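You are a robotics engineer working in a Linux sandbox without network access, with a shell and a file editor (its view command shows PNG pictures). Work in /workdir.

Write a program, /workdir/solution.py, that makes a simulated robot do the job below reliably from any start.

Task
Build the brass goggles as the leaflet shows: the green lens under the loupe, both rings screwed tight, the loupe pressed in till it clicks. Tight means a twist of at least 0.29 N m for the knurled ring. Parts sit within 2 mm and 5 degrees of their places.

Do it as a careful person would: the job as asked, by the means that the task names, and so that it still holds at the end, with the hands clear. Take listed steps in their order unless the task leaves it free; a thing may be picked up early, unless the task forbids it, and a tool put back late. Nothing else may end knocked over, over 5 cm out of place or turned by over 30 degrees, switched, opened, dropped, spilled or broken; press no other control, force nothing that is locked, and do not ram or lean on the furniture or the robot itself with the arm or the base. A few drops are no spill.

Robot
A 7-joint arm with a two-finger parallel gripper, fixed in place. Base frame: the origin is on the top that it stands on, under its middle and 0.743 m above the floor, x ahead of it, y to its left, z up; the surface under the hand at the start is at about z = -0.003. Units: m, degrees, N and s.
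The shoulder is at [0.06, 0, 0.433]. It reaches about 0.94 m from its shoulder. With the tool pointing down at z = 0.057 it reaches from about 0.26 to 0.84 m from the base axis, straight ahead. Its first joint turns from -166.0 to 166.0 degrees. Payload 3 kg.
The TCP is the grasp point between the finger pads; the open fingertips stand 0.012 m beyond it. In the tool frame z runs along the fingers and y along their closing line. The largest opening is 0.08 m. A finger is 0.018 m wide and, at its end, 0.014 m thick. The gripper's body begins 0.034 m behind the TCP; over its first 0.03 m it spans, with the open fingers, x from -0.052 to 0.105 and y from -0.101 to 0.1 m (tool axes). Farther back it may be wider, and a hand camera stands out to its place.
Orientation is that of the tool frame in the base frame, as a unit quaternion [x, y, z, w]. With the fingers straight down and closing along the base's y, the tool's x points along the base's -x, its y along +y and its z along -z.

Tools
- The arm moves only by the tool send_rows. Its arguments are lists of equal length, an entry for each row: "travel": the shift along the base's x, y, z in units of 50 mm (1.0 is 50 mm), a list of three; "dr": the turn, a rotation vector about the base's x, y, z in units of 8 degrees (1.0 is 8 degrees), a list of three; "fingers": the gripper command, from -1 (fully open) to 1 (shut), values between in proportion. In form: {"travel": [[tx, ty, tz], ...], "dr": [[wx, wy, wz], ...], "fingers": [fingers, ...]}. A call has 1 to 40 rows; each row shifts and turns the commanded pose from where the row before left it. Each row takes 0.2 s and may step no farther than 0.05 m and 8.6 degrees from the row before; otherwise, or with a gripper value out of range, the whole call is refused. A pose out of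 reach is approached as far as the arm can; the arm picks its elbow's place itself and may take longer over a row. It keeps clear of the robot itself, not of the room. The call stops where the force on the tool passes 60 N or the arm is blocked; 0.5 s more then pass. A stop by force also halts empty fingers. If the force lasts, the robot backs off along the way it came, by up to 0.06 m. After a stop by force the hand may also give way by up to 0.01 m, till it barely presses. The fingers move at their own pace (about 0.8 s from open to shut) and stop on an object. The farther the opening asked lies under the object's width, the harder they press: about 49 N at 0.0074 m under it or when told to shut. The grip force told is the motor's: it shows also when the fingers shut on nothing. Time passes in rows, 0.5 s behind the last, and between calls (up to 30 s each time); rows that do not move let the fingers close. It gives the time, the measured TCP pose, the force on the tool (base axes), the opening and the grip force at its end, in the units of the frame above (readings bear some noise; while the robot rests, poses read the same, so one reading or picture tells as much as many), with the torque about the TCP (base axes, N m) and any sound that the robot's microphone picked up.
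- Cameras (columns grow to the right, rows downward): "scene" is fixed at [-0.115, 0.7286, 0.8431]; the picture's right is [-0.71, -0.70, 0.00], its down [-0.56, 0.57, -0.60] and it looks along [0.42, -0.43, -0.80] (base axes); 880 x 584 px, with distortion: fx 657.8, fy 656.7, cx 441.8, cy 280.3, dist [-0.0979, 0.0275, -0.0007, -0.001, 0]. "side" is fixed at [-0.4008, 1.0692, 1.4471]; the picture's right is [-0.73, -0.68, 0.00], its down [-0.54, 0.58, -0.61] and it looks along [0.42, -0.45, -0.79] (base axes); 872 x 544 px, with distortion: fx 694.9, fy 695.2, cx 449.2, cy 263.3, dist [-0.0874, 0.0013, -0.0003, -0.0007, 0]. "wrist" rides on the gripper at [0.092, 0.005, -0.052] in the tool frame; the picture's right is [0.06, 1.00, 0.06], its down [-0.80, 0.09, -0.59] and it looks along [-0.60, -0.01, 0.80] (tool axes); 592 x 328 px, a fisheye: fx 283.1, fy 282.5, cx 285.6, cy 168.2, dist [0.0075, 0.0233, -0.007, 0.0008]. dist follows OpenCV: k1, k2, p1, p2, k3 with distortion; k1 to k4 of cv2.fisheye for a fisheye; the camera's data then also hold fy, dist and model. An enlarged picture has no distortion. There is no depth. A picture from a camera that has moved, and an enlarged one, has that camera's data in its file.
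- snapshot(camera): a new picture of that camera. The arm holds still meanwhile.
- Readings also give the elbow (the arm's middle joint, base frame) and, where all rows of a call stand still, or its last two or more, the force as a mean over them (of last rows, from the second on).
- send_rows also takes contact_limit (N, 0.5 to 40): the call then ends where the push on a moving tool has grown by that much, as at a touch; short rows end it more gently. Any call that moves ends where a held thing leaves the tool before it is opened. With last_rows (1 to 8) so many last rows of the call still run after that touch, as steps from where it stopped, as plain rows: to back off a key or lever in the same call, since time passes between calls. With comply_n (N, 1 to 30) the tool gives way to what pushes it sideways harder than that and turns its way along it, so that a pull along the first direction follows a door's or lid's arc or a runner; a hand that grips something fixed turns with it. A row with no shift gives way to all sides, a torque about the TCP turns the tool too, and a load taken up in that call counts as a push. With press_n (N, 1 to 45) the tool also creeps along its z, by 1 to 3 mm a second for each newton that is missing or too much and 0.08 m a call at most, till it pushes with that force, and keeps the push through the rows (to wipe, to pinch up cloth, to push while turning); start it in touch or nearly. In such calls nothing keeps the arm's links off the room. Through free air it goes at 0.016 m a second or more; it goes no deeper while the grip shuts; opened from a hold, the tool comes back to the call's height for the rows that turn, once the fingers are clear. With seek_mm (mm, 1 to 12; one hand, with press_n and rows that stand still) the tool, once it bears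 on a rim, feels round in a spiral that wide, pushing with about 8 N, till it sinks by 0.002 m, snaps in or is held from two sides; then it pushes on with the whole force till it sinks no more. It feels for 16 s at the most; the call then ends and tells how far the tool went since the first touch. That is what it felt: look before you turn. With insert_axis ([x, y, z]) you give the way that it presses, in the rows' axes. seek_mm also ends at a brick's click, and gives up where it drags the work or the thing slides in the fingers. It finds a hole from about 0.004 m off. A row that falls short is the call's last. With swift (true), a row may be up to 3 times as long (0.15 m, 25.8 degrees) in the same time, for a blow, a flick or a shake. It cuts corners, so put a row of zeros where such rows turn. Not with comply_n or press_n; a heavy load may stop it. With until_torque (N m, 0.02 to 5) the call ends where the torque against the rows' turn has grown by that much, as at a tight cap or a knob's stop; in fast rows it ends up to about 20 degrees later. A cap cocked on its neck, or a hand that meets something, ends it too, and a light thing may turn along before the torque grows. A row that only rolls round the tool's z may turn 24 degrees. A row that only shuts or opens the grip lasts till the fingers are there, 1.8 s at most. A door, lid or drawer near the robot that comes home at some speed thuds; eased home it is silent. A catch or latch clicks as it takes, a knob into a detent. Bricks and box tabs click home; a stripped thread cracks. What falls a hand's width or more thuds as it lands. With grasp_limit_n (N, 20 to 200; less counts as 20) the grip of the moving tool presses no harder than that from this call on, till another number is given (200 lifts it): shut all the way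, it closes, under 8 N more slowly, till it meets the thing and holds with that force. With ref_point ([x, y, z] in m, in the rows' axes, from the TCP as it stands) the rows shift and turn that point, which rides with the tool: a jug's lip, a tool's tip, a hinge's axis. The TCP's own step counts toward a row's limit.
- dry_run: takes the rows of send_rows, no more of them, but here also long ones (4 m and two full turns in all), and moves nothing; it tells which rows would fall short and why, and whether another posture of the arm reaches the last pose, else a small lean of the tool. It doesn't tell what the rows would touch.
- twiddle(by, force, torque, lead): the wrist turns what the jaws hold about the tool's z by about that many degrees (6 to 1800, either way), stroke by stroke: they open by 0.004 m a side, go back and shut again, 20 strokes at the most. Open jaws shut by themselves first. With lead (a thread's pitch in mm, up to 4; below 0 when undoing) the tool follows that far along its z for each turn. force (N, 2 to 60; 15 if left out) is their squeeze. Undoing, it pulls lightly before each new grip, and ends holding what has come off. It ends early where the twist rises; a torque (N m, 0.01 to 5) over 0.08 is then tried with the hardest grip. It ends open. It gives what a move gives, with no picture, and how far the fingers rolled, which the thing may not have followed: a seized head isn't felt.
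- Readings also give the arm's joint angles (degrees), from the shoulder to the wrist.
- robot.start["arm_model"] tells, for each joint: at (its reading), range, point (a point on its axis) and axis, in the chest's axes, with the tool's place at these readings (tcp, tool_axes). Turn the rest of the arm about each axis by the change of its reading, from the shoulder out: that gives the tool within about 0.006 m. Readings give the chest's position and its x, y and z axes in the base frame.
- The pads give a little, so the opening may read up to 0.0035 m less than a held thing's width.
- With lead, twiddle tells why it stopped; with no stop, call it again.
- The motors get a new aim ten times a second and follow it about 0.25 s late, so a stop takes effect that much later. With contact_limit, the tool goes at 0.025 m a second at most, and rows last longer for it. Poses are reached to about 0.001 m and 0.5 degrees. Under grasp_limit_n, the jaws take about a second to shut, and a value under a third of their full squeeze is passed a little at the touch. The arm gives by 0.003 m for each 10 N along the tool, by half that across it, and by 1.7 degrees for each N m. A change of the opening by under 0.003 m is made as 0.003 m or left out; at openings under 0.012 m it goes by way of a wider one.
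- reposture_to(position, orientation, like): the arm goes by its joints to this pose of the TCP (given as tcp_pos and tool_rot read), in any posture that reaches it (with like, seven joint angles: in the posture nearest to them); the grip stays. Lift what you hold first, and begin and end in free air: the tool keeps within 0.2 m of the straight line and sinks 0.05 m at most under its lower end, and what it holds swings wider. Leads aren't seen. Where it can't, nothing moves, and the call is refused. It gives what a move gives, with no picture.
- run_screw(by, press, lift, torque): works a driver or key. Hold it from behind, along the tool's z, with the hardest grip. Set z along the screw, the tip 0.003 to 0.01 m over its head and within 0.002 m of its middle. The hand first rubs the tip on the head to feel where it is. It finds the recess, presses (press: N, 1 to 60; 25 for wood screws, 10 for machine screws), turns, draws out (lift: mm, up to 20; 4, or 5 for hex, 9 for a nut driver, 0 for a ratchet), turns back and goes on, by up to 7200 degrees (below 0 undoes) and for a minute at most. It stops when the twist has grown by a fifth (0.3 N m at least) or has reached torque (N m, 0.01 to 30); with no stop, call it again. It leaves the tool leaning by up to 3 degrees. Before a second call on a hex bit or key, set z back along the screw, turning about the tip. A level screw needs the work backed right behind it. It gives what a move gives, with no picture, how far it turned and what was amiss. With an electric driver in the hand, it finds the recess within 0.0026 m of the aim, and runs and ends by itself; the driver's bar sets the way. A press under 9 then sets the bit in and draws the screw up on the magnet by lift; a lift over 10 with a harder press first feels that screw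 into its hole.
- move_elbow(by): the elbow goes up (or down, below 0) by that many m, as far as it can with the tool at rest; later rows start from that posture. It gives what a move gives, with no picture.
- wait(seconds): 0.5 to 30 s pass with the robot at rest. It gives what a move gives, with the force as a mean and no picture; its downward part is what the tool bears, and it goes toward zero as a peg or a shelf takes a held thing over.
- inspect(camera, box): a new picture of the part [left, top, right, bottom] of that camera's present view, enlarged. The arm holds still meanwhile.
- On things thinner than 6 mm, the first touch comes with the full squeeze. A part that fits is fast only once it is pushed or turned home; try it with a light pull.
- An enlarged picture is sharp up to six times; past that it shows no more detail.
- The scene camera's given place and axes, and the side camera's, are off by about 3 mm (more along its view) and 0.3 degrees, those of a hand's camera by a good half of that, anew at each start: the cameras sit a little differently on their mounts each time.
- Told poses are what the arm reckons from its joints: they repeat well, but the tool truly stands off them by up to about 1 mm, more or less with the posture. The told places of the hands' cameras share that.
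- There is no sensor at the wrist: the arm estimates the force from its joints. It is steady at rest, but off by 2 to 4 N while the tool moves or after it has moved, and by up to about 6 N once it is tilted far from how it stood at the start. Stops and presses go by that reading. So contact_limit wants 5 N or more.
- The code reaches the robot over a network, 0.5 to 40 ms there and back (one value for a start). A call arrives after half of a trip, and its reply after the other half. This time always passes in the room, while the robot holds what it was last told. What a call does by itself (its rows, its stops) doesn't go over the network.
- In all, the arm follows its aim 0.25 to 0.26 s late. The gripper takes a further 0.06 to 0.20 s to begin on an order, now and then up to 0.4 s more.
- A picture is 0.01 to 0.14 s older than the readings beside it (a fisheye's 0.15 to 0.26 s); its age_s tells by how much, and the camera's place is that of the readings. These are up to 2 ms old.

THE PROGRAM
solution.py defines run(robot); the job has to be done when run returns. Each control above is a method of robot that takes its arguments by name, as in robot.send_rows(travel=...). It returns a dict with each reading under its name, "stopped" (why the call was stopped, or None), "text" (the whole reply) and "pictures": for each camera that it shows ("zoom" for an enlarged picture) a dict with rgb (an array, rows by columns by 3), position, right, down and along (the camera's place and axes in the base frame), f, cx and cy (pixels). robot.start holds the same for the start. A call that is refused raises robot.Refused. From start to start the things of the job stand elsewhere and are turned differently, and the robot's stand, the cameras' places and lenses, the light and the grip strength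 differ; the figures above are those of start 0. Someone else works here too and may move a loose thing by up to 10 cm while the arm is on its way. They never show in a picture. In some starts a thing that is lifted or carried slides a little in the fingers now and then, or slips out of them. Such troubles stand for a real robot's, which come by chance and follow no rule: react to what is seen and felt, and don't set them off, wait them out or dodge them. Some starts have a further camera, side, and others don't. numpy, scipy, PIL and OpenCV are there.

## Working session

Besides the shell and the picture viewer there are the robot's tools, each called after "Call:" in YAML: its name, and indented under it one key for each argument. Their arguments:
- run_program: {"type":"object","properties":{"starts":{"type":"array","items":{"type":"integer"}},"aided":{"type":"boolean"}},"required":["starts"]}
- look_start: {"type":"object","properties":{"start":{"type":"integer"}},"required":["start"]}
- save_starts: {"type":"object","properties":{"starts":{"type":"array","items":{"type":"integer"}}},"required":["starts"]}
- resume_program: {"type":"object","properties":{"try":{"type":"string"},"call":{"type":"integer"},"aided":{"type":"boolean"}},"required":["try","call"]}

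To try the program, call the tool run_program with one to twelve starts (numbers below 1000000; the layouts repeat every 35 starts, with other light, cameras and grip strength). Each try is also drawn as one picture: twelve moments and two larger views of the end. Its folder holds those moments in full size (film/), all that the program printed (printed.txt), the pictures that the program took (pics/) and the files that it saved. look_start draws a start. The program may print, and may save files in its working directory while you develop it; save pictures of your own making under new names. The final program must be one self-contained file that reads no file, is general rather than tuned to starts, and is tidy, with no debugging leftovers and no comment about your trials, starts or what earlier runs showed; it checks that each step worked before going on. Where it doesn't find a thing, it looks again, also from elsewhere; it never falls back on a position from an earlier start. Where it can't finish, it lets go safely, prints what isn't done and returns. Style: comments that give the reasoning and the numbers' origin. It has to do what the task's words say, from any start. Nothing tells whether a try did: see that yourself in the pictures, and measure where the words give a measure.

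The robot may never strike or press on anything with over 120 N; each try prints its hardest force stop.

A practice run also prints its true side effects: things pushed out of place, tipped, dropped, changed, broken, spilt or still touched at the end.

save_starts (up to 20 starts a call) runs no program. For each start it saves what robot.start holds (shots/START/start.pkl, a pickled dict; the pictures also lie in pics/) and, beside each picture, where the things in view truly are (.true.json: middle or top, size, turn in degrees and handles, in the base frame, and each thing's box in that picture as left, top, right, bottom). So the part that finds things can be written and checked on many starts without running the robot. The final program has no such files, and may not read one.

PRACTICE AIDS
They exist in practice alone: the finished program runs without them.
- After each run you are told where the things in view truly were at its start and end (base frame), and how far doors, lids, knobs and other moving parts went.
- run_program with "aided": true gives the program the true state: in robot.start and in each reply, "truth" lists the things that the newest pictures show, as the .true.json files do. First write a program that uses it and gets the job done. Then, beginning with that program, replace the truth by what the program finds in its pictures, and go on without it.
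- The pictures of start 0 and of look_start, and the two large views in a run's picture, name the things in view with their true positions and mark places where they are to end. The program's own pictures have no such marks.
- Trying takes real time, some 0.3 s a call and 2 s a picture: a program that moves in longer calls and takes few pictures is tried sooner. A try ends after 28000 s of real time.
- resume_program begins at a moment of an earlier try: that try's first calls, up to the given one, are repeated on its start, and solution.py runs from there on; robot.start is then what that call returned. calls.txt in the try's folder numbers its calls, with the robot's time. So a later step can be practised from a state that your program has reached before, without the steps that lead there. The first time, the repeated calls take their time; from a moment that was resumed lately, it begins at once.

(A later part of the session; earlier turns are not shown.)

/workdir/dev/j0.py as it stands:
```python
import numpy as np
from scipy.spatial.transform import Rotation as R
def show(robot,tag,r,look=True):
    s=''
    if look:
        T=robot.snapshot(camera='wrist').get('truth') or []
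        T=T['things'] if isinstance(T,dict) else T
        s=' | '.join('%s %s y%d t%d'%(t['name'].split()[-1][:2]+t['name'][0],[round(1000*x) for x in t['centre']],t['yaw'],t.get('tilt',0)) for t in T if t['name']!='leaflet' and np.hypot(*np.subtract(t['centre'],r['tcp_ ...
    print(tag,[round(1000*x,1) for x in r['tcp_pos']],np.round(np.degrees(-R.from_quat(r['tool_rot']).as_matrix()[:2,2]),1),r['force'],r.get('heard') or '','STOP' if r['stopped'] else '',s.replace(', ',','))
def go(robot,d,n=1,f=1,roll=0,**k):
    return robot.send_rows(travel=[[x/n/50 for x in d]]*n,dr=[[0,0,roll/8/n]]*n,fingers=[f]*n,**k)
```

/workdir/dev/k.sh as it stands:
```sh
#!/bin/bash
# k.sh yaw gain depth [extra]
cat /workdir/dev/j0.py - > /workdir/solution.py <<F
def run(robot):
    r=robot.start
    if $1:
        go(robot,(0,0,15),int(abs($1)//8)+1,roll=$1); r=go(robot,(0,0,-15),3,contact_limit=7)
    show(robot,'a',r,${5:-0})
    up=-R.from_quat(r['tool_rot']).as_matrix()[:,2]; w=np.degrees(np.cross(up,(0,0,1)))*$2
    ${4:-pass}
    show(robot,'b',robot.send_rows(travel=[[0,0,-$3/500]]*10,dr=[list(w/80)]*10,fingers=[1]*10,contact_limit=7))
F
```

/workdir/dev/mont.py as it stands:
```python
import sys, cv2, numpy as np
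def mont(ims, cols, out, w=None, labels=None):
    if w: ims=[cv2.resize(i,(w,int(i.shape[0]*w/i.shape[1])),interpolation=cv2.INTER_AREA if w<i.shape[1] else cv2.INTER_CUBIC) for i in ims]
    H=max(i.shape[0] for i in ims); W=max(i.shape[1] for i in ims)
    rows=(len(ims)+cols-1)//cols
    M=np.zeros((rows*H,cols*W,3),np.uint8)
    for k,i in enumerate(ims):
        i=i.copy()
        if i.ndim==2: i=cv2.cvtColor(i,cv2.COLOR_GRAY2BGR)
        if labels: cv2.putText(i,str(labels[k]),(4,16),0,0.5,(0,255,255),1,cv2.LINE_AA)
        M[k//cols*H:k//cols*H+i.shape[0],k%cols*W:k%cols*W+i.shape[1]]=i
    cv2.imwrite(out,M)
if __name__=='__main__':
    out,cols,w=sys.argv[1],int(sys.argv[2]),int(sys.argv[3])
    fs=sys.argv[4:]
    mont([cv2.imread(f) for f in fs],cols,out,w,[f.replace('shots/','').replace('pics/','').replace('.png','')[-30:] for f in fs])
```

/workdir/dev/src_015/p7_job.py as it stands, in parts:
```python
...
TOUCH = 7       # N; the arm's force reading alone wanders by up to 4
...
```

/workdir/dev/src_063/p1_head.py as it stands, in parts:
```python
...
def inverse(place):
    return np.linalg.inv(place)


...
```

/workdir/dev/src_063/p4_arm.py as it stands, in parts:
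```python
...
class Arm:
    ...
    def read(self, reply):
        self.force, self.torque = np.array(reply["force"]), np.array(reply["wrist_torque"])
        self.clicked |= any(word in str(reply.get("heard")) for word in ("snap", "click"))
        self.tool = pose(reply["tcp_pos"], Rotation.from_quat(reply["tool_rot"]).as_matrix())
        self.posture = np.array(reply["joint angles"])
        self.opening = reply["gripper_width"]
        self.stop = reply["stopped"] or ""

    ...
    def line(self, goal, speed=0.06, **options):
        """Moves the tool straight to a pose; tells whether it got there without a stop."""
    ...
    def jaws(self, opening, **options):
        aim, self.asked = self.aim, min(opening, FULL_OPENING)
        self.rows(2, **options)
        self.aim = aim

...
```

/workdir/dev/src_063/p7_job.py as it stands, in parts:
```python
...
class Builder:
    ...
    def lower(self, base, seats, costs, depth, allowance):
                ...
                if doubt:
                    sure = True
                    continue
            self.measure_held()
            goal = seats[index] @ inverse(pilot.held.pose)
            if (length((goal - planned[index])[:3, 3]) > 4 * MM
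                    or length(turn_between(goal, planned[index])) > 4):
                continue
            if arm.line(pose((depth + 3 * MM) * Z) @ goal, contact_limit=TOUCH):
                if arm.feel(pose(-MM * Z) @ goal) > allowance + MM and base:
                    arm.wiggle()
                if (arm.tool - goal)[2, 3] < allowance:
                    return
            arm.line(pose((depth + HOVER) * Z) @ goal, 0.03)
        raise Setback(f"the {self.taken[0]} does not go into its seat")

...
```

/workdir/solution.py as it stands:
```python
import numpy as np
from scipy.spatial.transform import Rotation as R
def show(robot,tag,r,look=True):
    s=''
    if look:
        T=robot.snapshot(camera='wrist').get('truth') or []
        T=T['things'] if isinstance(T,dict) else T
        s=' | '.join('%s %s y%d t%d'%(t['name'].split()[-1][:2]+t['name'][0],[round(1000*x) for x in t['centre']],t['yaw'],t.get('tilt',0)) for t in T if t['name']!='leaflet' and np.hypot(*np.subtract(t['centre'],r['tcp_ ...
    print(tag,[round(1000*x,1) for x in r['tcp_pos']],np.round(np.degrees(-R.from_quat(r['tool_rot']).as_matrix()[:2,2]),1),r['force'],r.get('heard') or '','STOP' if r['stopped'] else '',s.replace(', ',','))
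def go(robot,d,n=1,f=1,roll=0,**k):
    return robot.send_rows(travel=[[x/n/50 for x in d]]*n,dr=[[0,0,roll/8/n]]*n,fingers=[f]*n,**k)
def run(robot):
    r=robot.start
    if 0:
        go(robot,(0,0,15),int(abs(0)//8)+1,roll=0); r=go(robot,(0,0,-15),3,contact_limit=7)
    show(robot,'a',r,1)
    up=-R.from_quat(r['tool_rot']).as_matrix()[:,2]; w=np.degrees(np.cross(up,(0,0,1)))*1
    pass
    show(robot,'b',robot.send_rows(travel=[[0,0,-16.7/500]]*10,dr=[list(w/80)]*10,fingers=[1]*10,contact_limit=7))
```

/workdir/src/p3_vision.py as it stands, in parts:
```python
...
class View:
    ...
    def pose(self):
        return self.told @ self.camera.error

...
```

Call:
resume_program:
  try: "064_start363"
  call: 215
  aided: true

```text
start 363: the program ran to its end; ended at 356 s after 2 calls; force stops 0; side effects: gg ring is still touched; picture: runs/074_start363/film.png
truly, at the start (base frame, m): red lens middle [0.398, 0.539, 0.005], turned 161.0 degrees; lens guard middle [0.278, 0.725, 0.003], turned -25.0 degrees; green lens middle [0.412, 0.329, 0.005], turned -9.0 degrees; lens guard middle [0.218, 0.424, 0.003], turned 110.0 degrees; knurled ring middle [0.351, 0.213, 0.007], turned -60.0 degrees; knurled ring middle [0.364, 0.645, 0.007], turned 137.0 degrees; clip-on loupe middle [0.214, 0.317, 0.008], turned -132.0 degrees; goggle frame middle [0.357, 0.397, 0.021], turned -94.0 degrees
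truly, at the end (base frame, m): red lens middle [0.357, 0.432, 0.033], turned 156.0 degrees; lens guard middle [0.357, 0.432, 0.038], turned -49.0 degrees; green lens middle [0.352, 0.362, 0.033], turned 15.0 degrees; lens guard middle [0.352, 0.362, 0.038], turned 86.0 degrees; knurled ring middle [0.352, 0.362, 0.041], turned -43.0 degrees; knurled ring middle [0.364, 0.645, 0.007], turned 137.0 degrees; clip-on loupe middle [0.214, 0.317, 0.008], turned -132.0 degrees; goggle frame middle [0.357, 0.397, 0.021], turned -94.0 degrees; leaflet middle [0.645, 0.437, 0.141], turned -92.0 degrees
a [351.7, 362.9, 62.7] [0.1 0.7] [-0.6, 0.6, -0.6]   
b [351.4, 362.7, 47.5] [0.2 0.2] [0.1, 0.9, -0.5]   ler [357,432,33] y156 t0 | gul [357,432,38] y-49 t0 | leg [352,362,33] y15 t0 | gul [352,362,38] y86 t0 | rik [352,362,41] y-43 t0 | frg [357,397,21] y-94 t0
```

```bash
cd /workdir && dev/k.sh 90 1 15.3
```

```text
(no output)
```

Call:
resume_program:
  try: "064_start363"
  call: 215
  aided: true

```text
start 363: the program ran to its end; ended at 361 s after 4 calls; force stops 0; side effects: gg ring is still touched; picture: runs/075_start363/film.png
truly, at the start (base frame, m): red lens middle [0.398, 0.539, 0.005], turned 161.0 degrees; lens guard middle [0.278, 0.725, 0.003], turned -25.0 degrees; green lens middle [0.412, 0.329, 0.005], turned -9.0 degrees; lens guard middle [0.218, 0.424, 0.003], turned 110.0 degrees; knurled ring middle [0.351, 0.213, 0.007], turned -60.0 degrees; knurled ring middle [0.364, 0.645, 0.007], turned 137.0 degrees; clip-on loupe middle [0.214, 0.317, 0.008], turned -132.0 degrees; goggle frame middle [0.357, 0.397, 0.021], turned -94.0 degrees
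truly, at the end (base frame, m): red lens middle [0.356, 0.433, 0.033], turned 155.0 degrees; lens guard middle [0.357, 0.433, 0.039], turned -25.0 degrees; green lens middle [0.352, 0.363, 0.033], turned 20.0 degrees; lens guard middle [0.352, 0.363, 0.039], turned 86.0 degrees; knurled ring middle [0.352, 0.362, 0.042], turned 47.0 degrees; knurled ring middle [0.364, 0.645, 0.007], turned 137.0 degrees; clip-on loupe middle [0.214, 0.317, 0.008], turned -132.0 degrees; goggle frame middle [0.357, 0.397, 0.021], turned -93.0 degrees; leaflet middle [0.645, 0.437, 0.141], turned -92.0 degrees
a [351.8, 362.8, 62.2] [-1.1  0.1] [-1.2, 1.5, 0.2]   
b [351.4, 363.0, 47.8] [0.1 0.1] [-1.2, 0.1, -0.2]  STOP ler [356,433,33] y155 t0 | gul [357,433,39] y-25 t0 | leg [352,363,33] y20 t0 | gul [352,363,39] y86 t0 | rik [352,362,42] y47 t0 | frg [357,397,21] y-93 t0
```

```bash
cd /workdir && dev/k.sh 0 1 16.7 pass 1; sed -n 256,262p runs/064_start361/calls.txt; sed -n 320,324p runs/064_start364/calls.txt
```

```text
256 422.2 s inspect
257 423.9 s send_rows
258 426.8 s send_rows
259 427.5 s send_rows
260 428.2 s send_rows
261 428.9 s send_rows
262 430.0 s send_rows
320 533.8 s inspect
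321 536.1 s send_rows
322 539.3 s send_rows
323 540.5 s send_rows
324 542.0 s send_rows
```

Call:
resume_program:
  try: "064_start361"
  call: 257
  aided: true

```text
start 361: the program ran to its end; ended at 426 s after 3 calls; force stops 0; side effects: gg ring is still touched; picture: runs/076_start361/film.png
truly, at the start (base frame, m): red lens middle [0.113, 0.406, 0.0], turned -12.0 degrees; lens guard middle [0.378, 0.561, -0.002], turned -143.0 degrees; green lens middle [0.292, 0.708, 0.0], turned -170.0 degrees; lens guard middle [0.236, 0.32, -0.002], turned -102.0 degrees; knurled ring middle [0.232, 0.761, 0.002], turned -122.0 degrees; knurled ring middle [0.408, 0.32, 0.002], turned 107.0 degrees; clip-on loupe middle [0.183, 0.435, 0.003], turned -154.0 degrees; goggle frame middle [0.283, 0.498, 0.019], turned -88.0 degrees; leaflet middle [0.576, 0.512, 0.115], turned -85.0 degrees
truly, at the end (base frame, m): red lens middle [0.279, 0.54, 0.035], turned -45.0 degrees; lens guard middle [0.282, 0.458, 0.039], turned -141.0 degrees; green lens middle [0.282, 0.458, 0.033], turned 159.0 degrees; lens guard middle [0.281, 0.542, 0.044], turned -82.0 degrees; knurled ring middle [0.232, 0.761, 0.002], turned -122.0 degrees; knurled ring middle [0.282, 0.459, 0.042], turned 134.0 degrees; clip-on loupe middle [0.183, 0.435, 0.003], turned -154.0 degrees; goggle frame middle [0.283, 0.499, 0.019], turned -88.0 degrees; leaflet middle [0.576, 0.512, 0.115], turned -85.0 degrees
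a [284.1, 458.7, 62.1] [-0. -0.] [0.0, 0.1, 0.4]   ler [279,540,32] y-43 t0 | gul [283,459,38] y-146 t0 | leg [283,459,32] y162 t0 | gul [279,540,38] y-79 t0 | rik [283,459,57] y132 t0 | frg [283,499,19] y-87 t0
b [284.1, 459.1, 47.0] [-0.2 -0.2] [0.3, -1.6, 4.0]   ler [279,540,35] y-45 t25 | gul [282,458,39] y-141 t1 | leg [282,458,33] y159 t1 | gul [281,542,44] y-82 t14 | rik [282,459,42] y134 t1 | frg [283,499,19] y-88 t1
```

```bash
cd /workdir && dev/k.sh 0 1 16.7 "go(robot,(0,0,0),2,grasp_limit_n=20)"
```

```text
(no output)
```

Call:
resume_program:
  try: "064_start361"
  call: 257
  aided: true

```text
start 361: the program ran to its end; ended at 428 s after 3 calls; force stops 0; side effects: gg ring is still touched; picture: runs/077_start361/film.png
truly, at the start (base frame, m): red lens middle [0.113, 0.406, 0.0], turned -12.0 degrees; lens guard middle [0.378, 0.561, -0.002], turned -143.0 degrees; green lens middle [0.292, 0.708, 0.0], turned -170.0 degrees; lens guard middle [0.236, 0.32, -0.002], turned -102.0 degrees; knurled ring middle [0.232, 0.761, 0.002], turned -122.0 degrees; knurled ring middle [0.408, 0.32, 0.002], turned 107.0 degrees; clip-on loupe middle [0.183, 0.435, 0.003], turned -154.0 degrees; goggle frame middle [0.283, 0.498, 0.019], turned -88.0 degrees; leaflet middle [0.576, 0.512, 0.115], turned -85.0 degrees
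truly, at the end (base frame, m): red lens middle [0.279, 0.539, 0.032], turned -42.0 degrees; lens guard middle [0.282, 0.458, 0.038], turned -148.0 degrees; green lens middle [0.282, 0.458, 0.032], turned 163.0 degrees; lens guard middle [0.28, 0.54, 0.038], turned -80.0 degrees; knurled ring middle [0.232, 0.761, 0.002], turned -122.0 degrees; knurled ring middle [0.282, 0.459, 0.042], turned 131.0 degrees; clip-on loupe middle [0.183, 0.435, 0.003], turned -154.0 degrees; goggle frame middle [0.283, 0.499, 0.019], turned -87.0 degrees; leaflet middle [0.576, 0.512, 0.115], turned -85.0 degrees
a [284.1, 458.7, 62.1] [-0. -0.] [0.0, 0.1, 0.4]   
b [283.7, 458.7, 46.6] [ 0.1 -0.2] [-0.1, -1.2, 1.7]  STOP ler [279,539,32] y-42 t0 | gul [282,458,38] y-148 t0 | leg [282,458,32] y163 t0 | gul [280,540,38] y-80 t0 | rik [282,459,42] y131 t0 | frg [283,499,19] y-87 t0
```

```bash
cd /workdir && cat dev/j0.py - > solution.py <<'E'
def run(robot):
    show(robot,'a',go(robot,(0,0,-10),6))
    for i in range(7): show(robot,i,go(robot,(0,0,-.8)))
E
```

```text
(no output)
```

Call:
resume_program:
  try: "064_start361"
  call: 257
  aided: true

```text
start 361: the program ran to its end; ended at 431 s after 16 calls; force stops 0; side effects: gg ring is still touched; picture: runs/078_start361/film.png
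truly, at the start (base frame, m): red lens middle [0.113, 0.406, 0.0], turned -12.0 degrees; lens guard middle [0.378, 0.561, -0.002], turned -143.0 degrees; green lens middle [0.292, 0.708, 0.0], turned -170.0 degrees; lens guard middle [0.236, 0.32, -0.002], turned -102.0 degrees; knurled ring middle [0.232, 0.761, 0.002], turned -122.0 degrees; knurled ring middle [0.408, 0.32, 0.002], turned 107.0 degrees; clip-on loupe middle [0.183, 0.435, 0.003], turned -154.0 degrees; goggle frame middle [0.283, 0.498, 0.019], turned -88.0 degrees; leaflet middle [0.576, 0.512, 0.115], turned -85.0 degrees
truly, at the end (base frame, m): red lens middle [0.278, 0.539, 0.032], turned -43.0 degrees; lens guard middle [0.282, 0.459, 0.038], turned -146.0 degrees; green lens middle [0.282, 0.459, 0.033], turned 160.0 degrees; lens guard middle [0.298, 0.541, 0.035], turned -80.0 degrees; knurled ring middle [0.232, 0.761, 0.002], turned -122.0 degrees; knurled ring middle [0.282, 0.459, 0.042], turned 129.0 degrees; clip-on loupe middle [0.183, 0.435, 0.003], turned -154.0 degrees; goggle frame middle [0.283, 0.499, 0.019], turned -88.0 degrees; leaflet middle [0.576, 0.512, 0.115], turned -85.0 degrees
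a [284.4, 459.2, 51.9] [0.1 0. ] [0.2, 1.1, -0.5]   ler [279,540,32] y-43 t0 | gul [283,459,38] y-146 t0 | leg [283,459,32] y162 t0 | gul [279,540,38] y-79 t0 | rik [283,460,47] y132 t0 | frg [283,499,19] y-87 t0
0 [284.4, 459.2, 52.0] [-0. -0.] [0.2, 1.3, -0.2]   ler [279,540,32] y-43 t0 | gul [283,459,38] y-146 t0 | leg [283,459,32] y162 t0 | gul [279,540,38] y-79 t0 | rik [283,460,47] y132 t0 | frg [283,499,19] y-87 t0
1 [284.5, 459.2, 50.7] [-0. -0.] [0.3, 1.0, 0.4]   ler [279,540,32] y-43 t0 | gul [283,459,38] y-146 t0 | leg [283,459,32] y162 t0 | gul [279,540,38] y-79 t0 | rik [283,460,46] y132 t0 | frg [283,499,19] y-87 t0
2 [284.5, 459.3, 49.6] [-0. -0.] [0.6, 1.2, 0.5]   ler [279,540,32] y-43 t0 | gul [283,459,38] y-146 t0 | leg [283,459,32] y162 t0 | gul [279,540,38] y-79 t0 | rik [283,460,45] y132 t0 | frg [283,499,19] y-87 t0
3 [284.1, 459.0, 48.1] [ 0.  -0.1] [-1.6, 0.1, -0.5]   ler [278,539,33] y-43 t1 | gul [283,459,40] y-146 t1 | leg [282,459,34] y160 t1 | gul [303,543,38] y-78 t58 | rik [282,459,43] y129 t1 | frg [283,499,20] y-88 t1
4 [284.2, 459.0, 48.1] [ 0.1 -0.1] [-2.0, 0.1, -0.8]   ler [278,539,33] y-43 t1 | gul [283,459,40] y-146 t1 | leg [282,459,34] y160 t1 | gul [298,541,35] y-80 t51 | rik [282,459,43] y129 t1 | frg [283,499,20] y-88 t1
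5 [284.1, 459.0, 47.9] [ 0.1 -0.2] [-1.1, 0.5, -0.3]   ler [278,539,33] y-43 t0 | gul [283,459,39] y-146 t0 | leg [282,459,34] y160 t0 | gul [298,541,35] y-80 t51 | rik [282,459,43] y129 t0 | frg [283,499,19] y-88 t0
6 [284.1, 459.1, 46.9] [ 0.1 -0.5] [-0.7, -0.5, 0.8]   ler [278,539,32] y-43 t0 | gul [282,459,38] y-146 t0 | leg [282,459,33] y160 t0 | gul [298,541,35] y-80 t50 | rik [282,459,42] y129 t0 | frg [283,499,19] y-88 t0
```

```bash
cd /workdir; cat dev/j0.py - > solution.py <<'E'
def run(robot):
    r=go(robot,(0,0,0),2,grasp_limit_n=20); print(r['finger_force'])
    go(robot,(0,0,-10),6)
    for i in range(7): r=go(robot,(0,0,-.8))
    show(robot,i,r)
E
```

```text
(no output)
```

Call:
resume_program:
  try: "064_start361"
  call: 257
  aided: true

```text
start 361: the program ran to its end; ended at 432 s after 10 calls; force stops 0; side effects: gg ring is still touched; picture: runs/079_start361/film.png
truly, at the start (base frame, m): red lens middle [0.113, 0.406, 0.0], turned -12.0 degrees; lens guard middle [0.378, 0.561, -0.002], turned -143.0 degrees; green lens middle [0.292, 0.708, 0.0], turned -170.0 degrees; lens guard middle [0.236, 0.32, -0.002], turned -102.0 degrees; knurled ring middle [0.232, 0.761, 0.002], turned -122.0 degrees; knurled ring middle [0.408, 0.32, 0.002], turned 107.0 degrees; clip-on loupe middle [0.183, 0.435, 0.003], turned -154.0 degrees; goggle frame middle [0.283, 0.498, 0.019], turned -88.0 degrees; leaflet middle [0.576, 0.512, 0.115], turned -85.0 degrees
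truly, at the end (base frame, m): red lens middle [0.28, 0.54, 0.033], turned -47.0 degrees; lens guard middle [0.282, 0.459, 0.039], turned -145.0 degrees; green lens middle [0.282, 0.459, 0.033], turned 166.0 degrees; lens guard middle [0.279, 0.54, 0.039], turned -79.0 degrees; knurled ring middle [0.232, 0.761, 0.002], turned -122.0 degrees; knurled ring middle [0.282, 0.458, 0.043], turned 129.0 degrees; clip-on loupe middle [0.183, 0.435, 0.003], turned -154.0 degrees; goggle frame middle [0.284, 0.499, 0.019], turned -88.0 degrees; leaflet middle [0.576, 0.512, 0.115], turned -85.0 degrees
21.8
6 [284.3, 459.0, 46.8] [ 0.  -0.1] [0.6, -1.7, 1.4]   ler [280,540,33] y-47 t1 | gul [282,459,39] y-145 t1 | leg [282,459,33] y166 t1 | gul [279,540,39] y-79 t1 | rik [282,458,43] y129 t2 | frg [284,499,19] y-88 t1
```

```bash
cd /workdir && dev/k.sh 0 1 16.2 "go(robot,(0,0,0),2,grasp_limit_n=20)" 1
```

```text
(no output)
```

Call:
resume_program:
  try: "064_start364"
  call: 321
  aided: true

```text
start 364: the program ran to its end; ended at 540 s after 4 calls; force stops 0; side effects: gg ring is still touched; picture: runs/080_start364/film.png
truly, at the start (base frame, m): red lens middle [0.126, -0.557, 0.001], turned 154.0 degrees; lens guard middle [0.338, -0.572, -0.002], turned 76.0 degrees; green lens middle [0.323, -0.679, 0.001], turned -23.0 degrees; lens guard middle [-0.039, -0.205, -0.002], turned 133.0 degrees; knurled ring middle [0.255, -0.4, 0.003], turned -129.0 degrees; knurled ring middle [-0.01, -0.339, 0.003], turned -147.0 degrees; clip-on loupe middle [0.098, -0.535, 0.011], turned 20.0 degrees; leaflet middle [-0.033, -0.687, 0.132], turned 143.0 degrees; goggle frame middle [0.173, -0.466, 0.018], turned 142.0 degrees
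truly, at the end (base frame, m): red lens middle [0.206, -0.488, 0.032], turned 163.0 degrees; lens guard middle [0.144, -0.441, 0.037], turned 88.0 degrees; green lens middle [0.144, -0.441, 0.032], turned -40.0 degrees; lens guard middle [0.206, -0.488, 0.037], turned -96.0 degrees; knurled ring middle [0.144, -0.44, 0.041], turned -136.0 degrees; knurled ring middle [-0.01, -0.339, 0.003], turned -147.0 degrees; clip-on loupe middle [-0.108, -0.328, 0.033], turned -128.0 degrees; goggle frame middle [0.173, -0.467, 0.019], turned 142.0 degrees; leaflet middle [-0.033, -0.687, 0.132], turned 143.0 degrees
a [142.4, -440.9, 61.9] [ 0.2 -0.1] [0.4, 0.7, 0.0]   ler [205,-489,32] y158 t0 | gul [143,-441,37] y82 t0 | leg [143,-441,32] y-42 t0 | gul [205,-489,37] y-98 t0 | rik [143,-441,57] y-139 t0 | frg [173,-467,18] y142 t0
b [143.0, -441.4, 46.4] [-0. -0.] [2.5, 1.4, 3.5]   ler [206,-488,32] y163 t0 | gul [144,-441,37] y88 t0 | leg [144,-441,32] y-40 t0 | gul [206,-488,37] y-96 t0 | rik [144,-440,41] y-136 t0 | frg [173,-467,19] y142 t0
```

Call:
resume_program:
  try: "053_start349"
  call: 223
  aided: true

```text
start 349: the program ran to its end; ended at 378 s after 4 calls; force stops 0; side effects: gg ring is still touched; picture: runs/081_start349/film.png
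truly, at the start (base frame, m): red lens middle [0.23, 0.653, -0.001], turned 180.0 degrees; lens guard middle [0.217, 0.419, -0.004], turned -9.0 degrees; green lens middle [0.262, 0.353, -0.001], turned 18.0 degrees; lens guard middle [0.416, 0.246, -0.004], turned 131.0 degrees; knurled ring middle [0.451, 0.464, 0.001], turned 110.0 degrees; knurled ring middle [0.189, 0.351, 0.001], turned 143.0 degrees; clip-on loupe middle [0.361, 0.03, 0.002], turned -146.0 degrees; gold filament spool middle [0.563, -0.054, 0.021], turned -56.0 degrees; rivet box middle [0.337, -0.09, 0.017], turned 8.0 degrees; leaflet middle [0.638, 0.321, 0.12], turned -94.0 degrees; goggle frame middle [0.343, 0.381, 0.017], turned -95.0 degrees
truly, at the end (base frame, m): red lens middle [0.343, 0.42, 0.031], turned 163.0 degrees; lens guard middle [0.337, 0.341, 0.036], turned -36.0 degrees; green lens middle [0.336, 0.341, 0.031], turned 10.0 degrees; lens guard middle [0.343, 0.42, 0.036], turned 145.0 degrees; knurled ring middle [0.451, 0.464, 0.001], turned 110.0 degrees; knurled ring middle [0.336, 0.341, 0.039], turned 124.0 degrees; goggle frame middle [0.343, 0.381, 0.017], turned -95.0 degrees; leaflet middle [0.638, 0.321, 0.12], turned -94.0 degrees; rivet box middle [0.337, -0.09, 0.017], turned 8.0 degrees
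a [336.3, 340.7, 61.3] [0.1 0.3] [-1.3, -0.2, -0.2]   ler [344,422,31] y159 t0 | gul [336,341,36] y-35 t0 | leg [336,342,31] y6 t0 | gul [345,422,36] y144 t0 | rik [336,341,55] y123 t0 | frg [343,382,17] y-96 t0
b [336.6, 341.2, 45.5] [0.1 0.3] [-0.7, 0.0, 0.0]  STOP ler [343,420,31] y163 t0 | gul [337,341,36] y-36 t0 | leg [336,341,31] y10 t0 | gul [343,420,36] y145 t0 | rik [336,341,39] y124 t0 | frg [343,381,17] y-95 t0
```

```bash
cd /workdir && python3 - <<'E'
f='src/p7_job.py'; s=open(f).read()
a="""            if arm.line(pose((depth + 3 * MM) * Z) @ goal, contact_limit=TOUCH):
"""
b=a+"""                if pilot.held.shape is RING:
                    # A thread takes with a jerk, which can throw the other lens out of its cup.
                    # The lightest grip softens it, and so does making up for the wrist's lag.
                    arm.jaws(0, grasp_limit_n=20)
                    goal[:3, :3] = (arm.aim @ inverse(arm.tool) @ goal)[:3, :3]
"""
assert s.count(a)==1; open(f,'w').write(s.replace(a,b))
E
cat src/p*.py > solution.py && python3 -c "import solution" && awk 'length>100' solution.py | wc -l; md5sum solution.py; df -h /workdir | tail -1
```

```text
0
c28e58229b956d7a95dd5a14d49cef3f  solution.py
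/dev/vda        252G   14G   68G  18% /
```

Call:
run_program:
  starts: [367,368,369,370,371,372,373,374,375,378]
  aided: false

```text
start 367: the program ran to its end; ended at 1002 s after 572 calls; force stops 0; side effects: none; picture: runs/082_start367/film.png
truly, at the start (base frame, m): red lens middle [0.261, -0.157, 0.003], turned 94.0 degrees; lens guard middle [0.586, 0.053, 0.001], turned -150.0 degrees; green lens middle [0.539, -0.011, 0.003], turned 149.0 degrees; lens guard middle [0.408, 0.346, 0.001], turned 140.0 degrees; knurled ring middle [0.44, 0.216, 0.005], turned 27.0 degrees; knurled ring middle [0.374, -0.056, 0.005], turned 172.0 degrees; clip-on loupe middle [0.271, -0.101, 0.006], turned -36.0 degrees; leaflet middle [0.67, -0.114, 0.128], turned -137.0 degrees; gold filament spool middle [0.323, -0.437, 0.029], turned -112.0 degrees; rivet box middle [0.152, -0.241, 0.02], turned -50.0 degrees; goggle frame middle [0.508, 0.125, 0.019], turned -137.0 degrees
truly, at the end (base frame, m): red lens middle [0.533, 0.152, 0.032], turned 163.0 degrees; lens guard middle [0.533, 0.151, 0.037], turned -138.0 degrees; green lens middle [0.48, 0.103, 0.032], turned 161.0 degrees; lens guard middle [0.48, 0.104, 0.037], turned 102.0 degrees; knurled ring middle [0.48, 0.103, 0.036], turned 154.0 degrees; knurled ring middle [0.533, 0.151, 0.036], turned 56.0 degrees; clip-on loupe middle [0.479, 0.091, 0.039], turned -138.0 degrees; goggle frame middle [0.508, 0.125, 0.019], turned -138.0 degrees; leaflet middle [0.67, -0.114, 0.128], turned -137.0 degrees
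The goggles are built.

start 368: the program ran to its end; ended at 992 s after 583 calls; force stops 0; side effects: none; picture: runs/082_start368/film.png
truly, at the start (base frame, m): red lens middle [0.388, 0.456, 0.003], turned 47.0 degrees; lens guard middle [0.195, 0.485, 0.001], turned 89.0 degrees; green lens middle [0.311, 0.609, 0.003], turned 125.0 degrees; lens guard middle [0.335, -0.089, 0.001], turned 93.0 degrees; knurled ring middle [0.404, 0.232, 0.005], turned 93.0 degrees; knurled ring middle [0.111, 0.283, 0.005], turned 21.0 degrees; clip-on loupe middle [0.27, 0.102, 0.006], turned 89.0 degrees; goggle frame middle [0.275, 0.278, 0.021], turned -88.0 degrees
truly, at the end (base frame, m): red lens middle [0.271, 0.319, 0.035], turned 64.0 degrees; lens guard middle [0.273, 0.238, 0.041], turned 89.0 degrees; green lens middle [0.273, 0.238, 0.035], turned 153.0 degrees; lens guard middle [0.271, 0.319, 0.041], turned 71.0 degrees; knurled ring middle [0.271, 0.319, 0.04], turned 129.0 degrees; knurled ring middle [0.272, 0.239, 0.04], turned 101.0 degrees; clip-on loupe middle [0.283, 0.229, 0.043], turned -90.0 degrees; goggle frame middle [0.275, 0.279, 0.021], turned -89.0 degrees; leaflet middle [0.575, 0.233, 0.138], turned -90.0 degrees
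The goggles are built.

start 369: the program ran to its end; ended at 1048 s after 622 calls; force stops 0; side effects: none; picture: runs/082_start369/film.png
truly, at the start (base frame, m): red lens middle [0.315, 0.257, -0.001], turned 53.0 degrees; lens guard middle [0.187, 0.382, -0.003], turned -168.0 degrees; green lens middle [0.129, 0.596, -0.001], turned 108.0 degrees; lens guard middle [0.421, 0.378, -0.003], turned 31.0 degrees; knurled ring middle [0.319, 0.749, 0.001], turned 101.0 degrees; knurled ring middle [0.318, 0.148, 0.001], turned 115.0 degrees; clip-on loupe middle [0.394, 0.213, 0.009], turned 81.0 degrees; goggle frame middle [0.291, 0.45, 0.016], turned -88.0 degrees
truly, at the end (base frame, m): red lens middle [0.287, 0.488, 0.029], turned 121.0 degrees; lens guard middle [0.289, 0.412, 0.035], turned 137.0 degrees; green lens middle [0.289, 0.412, 0.029], turned 58.0 degrees; lens guard middle [0.287, 0.488, 0.035], turned 32.0 degrees; knurled ring middle [0.287, 0.488, 0.034], turned -62.0 degrees; knurled ring middle [0.289, 0.412, 0.033], turned -90.0 degrees; clip-on loupe middle [0.299, 0.403, 0.037], turned -88.0 degrees; goggle frame middle [0.291, 0.45, 0.016], turned -88.0 degrees; leaflet middle [0.573, 0.54, 0.116], turned -87.0 degrees; offcut box middle [0.255, 0.932, 0.024], turned 15.0 degrees
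The goggles are built.

start 370: the program ran to its end; ended at 900 s after 500 calls; force stops 0; side effects: none; picture: runs/082_start370/film.png
truly, at the start (base frame, m): red lens middle [0.255, 0.613, 0.005], turned 125.0 degrees; lens guard middle [0.172, 0.735, 0.003], turned -99.0 degrees; green lens middle [0.295, 0.1, 0.005], turned 98.0 degrees; lens guard middle [0.374, 0.296, 0.003], turned -159.0 degrees; knurled ring middle [0.383, 0.734, 0.007], turned -15.0 degrees; knurled ring middle [0.297, 0.204, 0.007], turned 85.0 degrees; clip-on loupe middle [0.466, 0.213, 0.007], turned 95.0 degrees; leaflet middle [0.631, 0.451, 0.121], turned -89.0 degrees; gold filament spool middle [0.619, 0.056, 0.03], turned -83.0 degrees; goggle frame middle [0.337, 0.48, 0.023], turned -91.0 degrees; rivet box middle [0.37, -0.061, 0.02], turned -4.0 degrees
truly, at the end (base frame, m): red lens middle [0.336, 0.519, 0.036], turned 113.0 degrees; lens guard middle [0.333, 0.441, 0.042], turned -92.0 degrees; green lens middle [0.333, 0.441, 0.036], turned 30.0 degrees; lens guard middle [0.335, 0.519, 0.042], turned -149.0 degrees; knurled ring middle [0.335, 0.519, 0.04], turned 134.0 degrees; knurled ring middle [0.333, 0.441, 0.04], turned 84.0 degrees; clip-on loupe middle [0.342, 0.431, 0.044], turned -92.0 degrees; goggle frame middle [0.337, 0.48, 0.023], turned -92.0 degrees; leaflet middle [0.631, 0.451, 0.121], turned -89.0 degrees
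The goggles are built.

start 371: the program ran to its end; ended at 1101 s after 616 calls; force stops 0; side effects: none; picture: runs/082_start371/film.png
truly, at the start (base frame, m): 
truly, at the end (base frame, m): red lens middle [0.363, 0.509, 0.032], turned 36.0 degrees; lens guard middle [0.354, 0.435, 0.037], turned -37.0 degrees; green lens middle [0.353, 0.434, 0.032], turned -169.0 degrees; lens guard middle [0.364, 0.509, 0.037], turned -137.0 degrees; knurled ring middle [0.363, 0.509, 0.036], turned -160.0 degrees; knurled ring middle [0.353, 0.435, 0.036], turned 68.0 degrees; clip-on loupe middle [0.361, 0.424, 0.04], turned -98.0 degrees; goggle frame middle [0.361, 0.472, 0.019], turned -98.0 degrees; leaflet middle [0.642, 0.476, 0.121], turned -93.0 degrees
The goggles are built.

start 372: the program ran to its end; ended at 1111 s after 632 calls; force stops 0; side effects: none; picture: runs/082_start372/film.png
truly, at the start (base frame, m): red lens middle [0.143, 0.405, 0.0], turned -6.0 degrees; lens guard middle [0.175, 0.354, -0.002], turned 30.0 degrees; green lens middle [0.39, 0.199, 0.0], turned -23.0 degrees; lens guard middle [0.092, 0.624, -0.002], turned 140.0 degrees; knurled ring middle [0.403, 0.631, 0.002], turned 176.0 degrees; knurled ring middle [0.367, 0.484, 0.002], turned 162.0 degrees; clip-on loupe middle [0.215, 0.147, 0.003], turned 173.0 degrees; goggle frame middle [0.259, 0.38, 0.017], turned -85.0 degrees; leaflet middle [0.57, 0.361, 0.123], turned -83.0 degrees
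truly, at the end (base frame, m): red lens middle [0.254, 0.417, 0.03], turned -24.0 degrees; lens guard middle [0.259, 0.343, 0.035], turned 33.0 degrees; green lens middle [0.259, 0.343, 0.03], turned 2.0 degrees; lens guard middle [0.254, 0.417, 0.035], turned 94.0 degrees; knurled ring middle [0.254, 0.417, 0.034], turned -118.0 degrees; knurled ring middle [0.259, 0.342, 0.034], turned -128.0 degrees; clip-on loupe middle [0.269, 0.334, 0.037], turned -86.0 degrees; goggle frame middle [0.259, 0.38, 0.017], turned -86.0 degrees; leaflet middle [0.57, 0.361, 0.123], turned -83.0 degrees
The goggles are built.

start 373: the program ran to its end; ended at 929 s after 551 calls; force stops 0; side effects: none; picture: runs/082_start373/film.png
truly, at the start (base frame, m): red lens middle [0.544, 0.142, 0.007], turned -155.0 degrees; lens guard middle [0.687, 0.341, 0.004], turned -144.0 degrees; green lens middle [0.504, 0.041, 0.007], turned 127.0 degrees; lens guard middle [0.626, 0.233, 0.004], turned -154.0 degrees; knurled ring middle [0.452, -0.081, 0.008], turned -114.0 degrees; knurled ring middle [0.407, 0.317, 0.008], turned -39.0 degrees; clip-on loupe middle [0.348, 0.209, 0.009], turned -61.0 degrees; goggle frame middle [0.494, 0.199, 0.025], turned -131.0 degrees
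truly, at the end (base frame, m): red lens middle [0.519, 0.231, 0.039], turned -141.0 degrees; lens guard middle [0.519, 0.231, 0.045], turned -132.0 degrees; green lens middle [0.464, 0.171, 0.039], turned 144.0 degrees; lens guard middle [0.464, 0.171, 0.045], turned -133.0 degrees; knurled ring middle [0.519, 0.231, 0.043], turned -139.0 degrees; knurled ring middle [0.464, 0.171, 0.043], turned -124.0 degrees; clip-on loupe middle [0.465, 0.157, 0.047], turned -132.0 degrees; goggle frame middle [0.494, 0.199, 0.025], turned -132.0 degrees; leaflet middle [0.719, 0.005, 0.141], turned -130.0 degrees
The goggles are built.

start 374: the program ran to its end; ended at 1021 s after 563 calls; force stops 0; side effects: none; picture: runs/082_start374/film.png
truly, at the start (base frame, m): red lens middle [0.566, 0.475, 0.008], turned -60.0 degrees; lens guard middle [0.761, 0.267, 0.005], turned 124.0 degrees; green lens middle [0.462, 0.038, 0.008], turned -70.0 degrees; lens guard middle [0.477, 0.266, 0.005], turned -151.0 degrees; knurled ring middle [0.634, 0.134, 0.009], turned 115.0 degrees; knurled ring middle [0.547, -0.071, 0.009], turned -58.0 degrees; clip-on loupe middle [0.362, -0.055, 0.01], turned -70.0 degrees; goggle frame middle [0.579, 0.192, 0.024], turned -133.0 degrees
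truly, at the end (base frame, m): red lens middle [0.602, 0.22, 0.036], turned -79.0 degrees; lens guard middle [0.602, 0.221, 0.041], turned 102.0 degrees; green lens middle [0.553, 0.169, 0.036], turned -33.0 degrees; lens guard middle [0.553, 0.169, 0.041], turned -134.0 degrees; knurled ring middle [0.602, 0.22, 0.04], turned -105.0 degrees; knurled ring middle [0.553, 0.169, 0.04], turned 104.0 degrees; clip-on loupe middle [0.553, 0.156, 0.043], turned -135.0 degrees; goggle frame middle [0.579, 0.193, 0.024], turned -134.0 degrees; leaflet middle [0.825, 0.009, 0.126], turned -134.0 degrees
The goggles are built.

start 375: the program ran to its end; ended at 968 s after 539 calls; force stops 0; side effects: none; picture: runs/082_start375/film.png
truly, at the start (base frame, m): red lens middle [0.629, 0.051, 0.003], turned -138.0 degrees; lens guard middle [0.51, -0.017, 0.001], turned 163.0 degrees; green lens middle [0.422, 0.172, 0.003], turned -146.0 degrees; lens guard middle [0.343, 0.016, 0.001], turned -30.0 degrees; knurled ring middle [0.746, 0.272, 0.005], turned -59.0 degrees; knurled ring middle [0.714, 0.119, 0.005], turned 78.0 degrees; clip-on loupe middle [0.296, 0.024, 0.006], turned -110.0 degrees; goggle frame middle [0.542, 0.12, 0.021], turned -132.0 degrees; leaflet middle [0.818, -0.027, 0.12], turned -134.0 degrees
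truly, at the end (base frame, m): red lens middle [0.566, 0.15, 0.035], turned -121.0 degrees; lens guard middle [0.511, 0.092, 0.041], turned 166.0 degrees; green lens middle [0.511, 0.092, 0.035], turned -164.0 degrees; lens guard middle [0.567, 0.151, 0.041], turned 47.0 degrees; knurled ring middle [0.512, 0.092, 0.04], turned 28.0 degrees; knurled ring middle [0.567, 0.151, 0.04], turned -156.0 degrees; clip-on loupe middle [0.513, 0.078, 0.044], turned -135.0 degrees; goggle frame middle [0.541, 0.119, 0.021], turned -133.0 degrees; leaflet middle [0.818, -0.027, 0.12], turned -134.0 degrees; offcut box middle [0.853, 0.46, 0.025], turned -57.0 degrees
The goggles are built.

start 378: the program ran to its end; ended at 1051 s after 590 calls; force stops 0; side effects: none; picture: runs/082_start378/film.png
truly, at the start (base frame, m): red lens middle [0.19, 0.477, 0.007], turned -145.0 degrees; lens guard middle [0.194, 0.366, 0.005], turned -49.0 degrees; green lens middle [0.263, 0.223, 0.007], turned 102.0 degrees; lens guard middle [0.368, 0.408, 0.005], turned -23.0 degrees; knurled ring middle [0.335, 0.751, 0.009], turned -115.0 degrees; knurled ring middle [0.367, 0.588, 0.009], turned 40.0 degrees; clip-on loupe middle [0.34, 0.022, 0.01], turned -72.0 degrees; leaflet middle [0.586, 0.435, 0.139], turned -91.0 degrees; goggle frame middle [0.299, 0.423, 0.024], turned -92.0 degrees; gold filament spool middle [0.573, -0.008, 0.031], turned 107.0 degrees
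truly, at the end (base frame, m): red lens middle [0.297, 0.461, 0.037], turned -155.0 degrees; lens guard middle [0.293, 0.385, 0.043], turned -35.0 degrees; green lens middle [0.294, 0.385, 0.037], turned -147.0 degrees; lens guard middle [0.298, 0.461, 0.043], turned -36.0 degrees; knurled ring middle [0.298, 0.461, 0.042], turned 46.0 degrees; knurled ring middle [0.294, 0.385, 0.042], turned -157.0 degrees; clip-on loupe middle [0.303, 0.375, 0.045], turned -93.0 degrees; goggle frame middle [0.299, 0.423, 0.024], turned -93.0 degrees; leaflet middle [0.586, 0.435, 0.139], turned -91.0 degrees
The goggles are built.
```

```bash
cd /workdir; cp solution.py dev/final_082.py; rm -f my/lost_*; python3 dev/z1.py 082; ls my/lost_*; python3 dev/mont.py my/end082.png 5 320 $(for d in runs/082_start*; do ls $d/pics/*_zoom.png | sort -t/ -k4 -n | tail -1; done); for d in runs/082_start*; do echo $d pics $(ls $d/pics/*.png | wc -l); done
```

```text
runs/082_start367 149 send send send send wait send send send repo wait
runs/082_start370 99 wait send send send repo repo wait
runs/082_start371 327 repo wait send send send repo wait
runs/082_start372 438 repo repo repo repo wait send send repo repo wait
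runs/082_start374 423 wait send send send repo repo wait
runs/082_start378 423 send send send send send wait send send send repo wait
my/lost_0.png
my/lost_1.png
runs/082_start367 pics 109
runs/082_start368 pics 97
runs/082_start369 pics 100
runs/082_start370 pics 99
runs/082_start371 pics 111
runs/082_start372 pics 115
runs/082_start373 pics 96
runs/082_start374 pics 104
runs/082_start375 pics 100
runs/082_start378 pics 105
```

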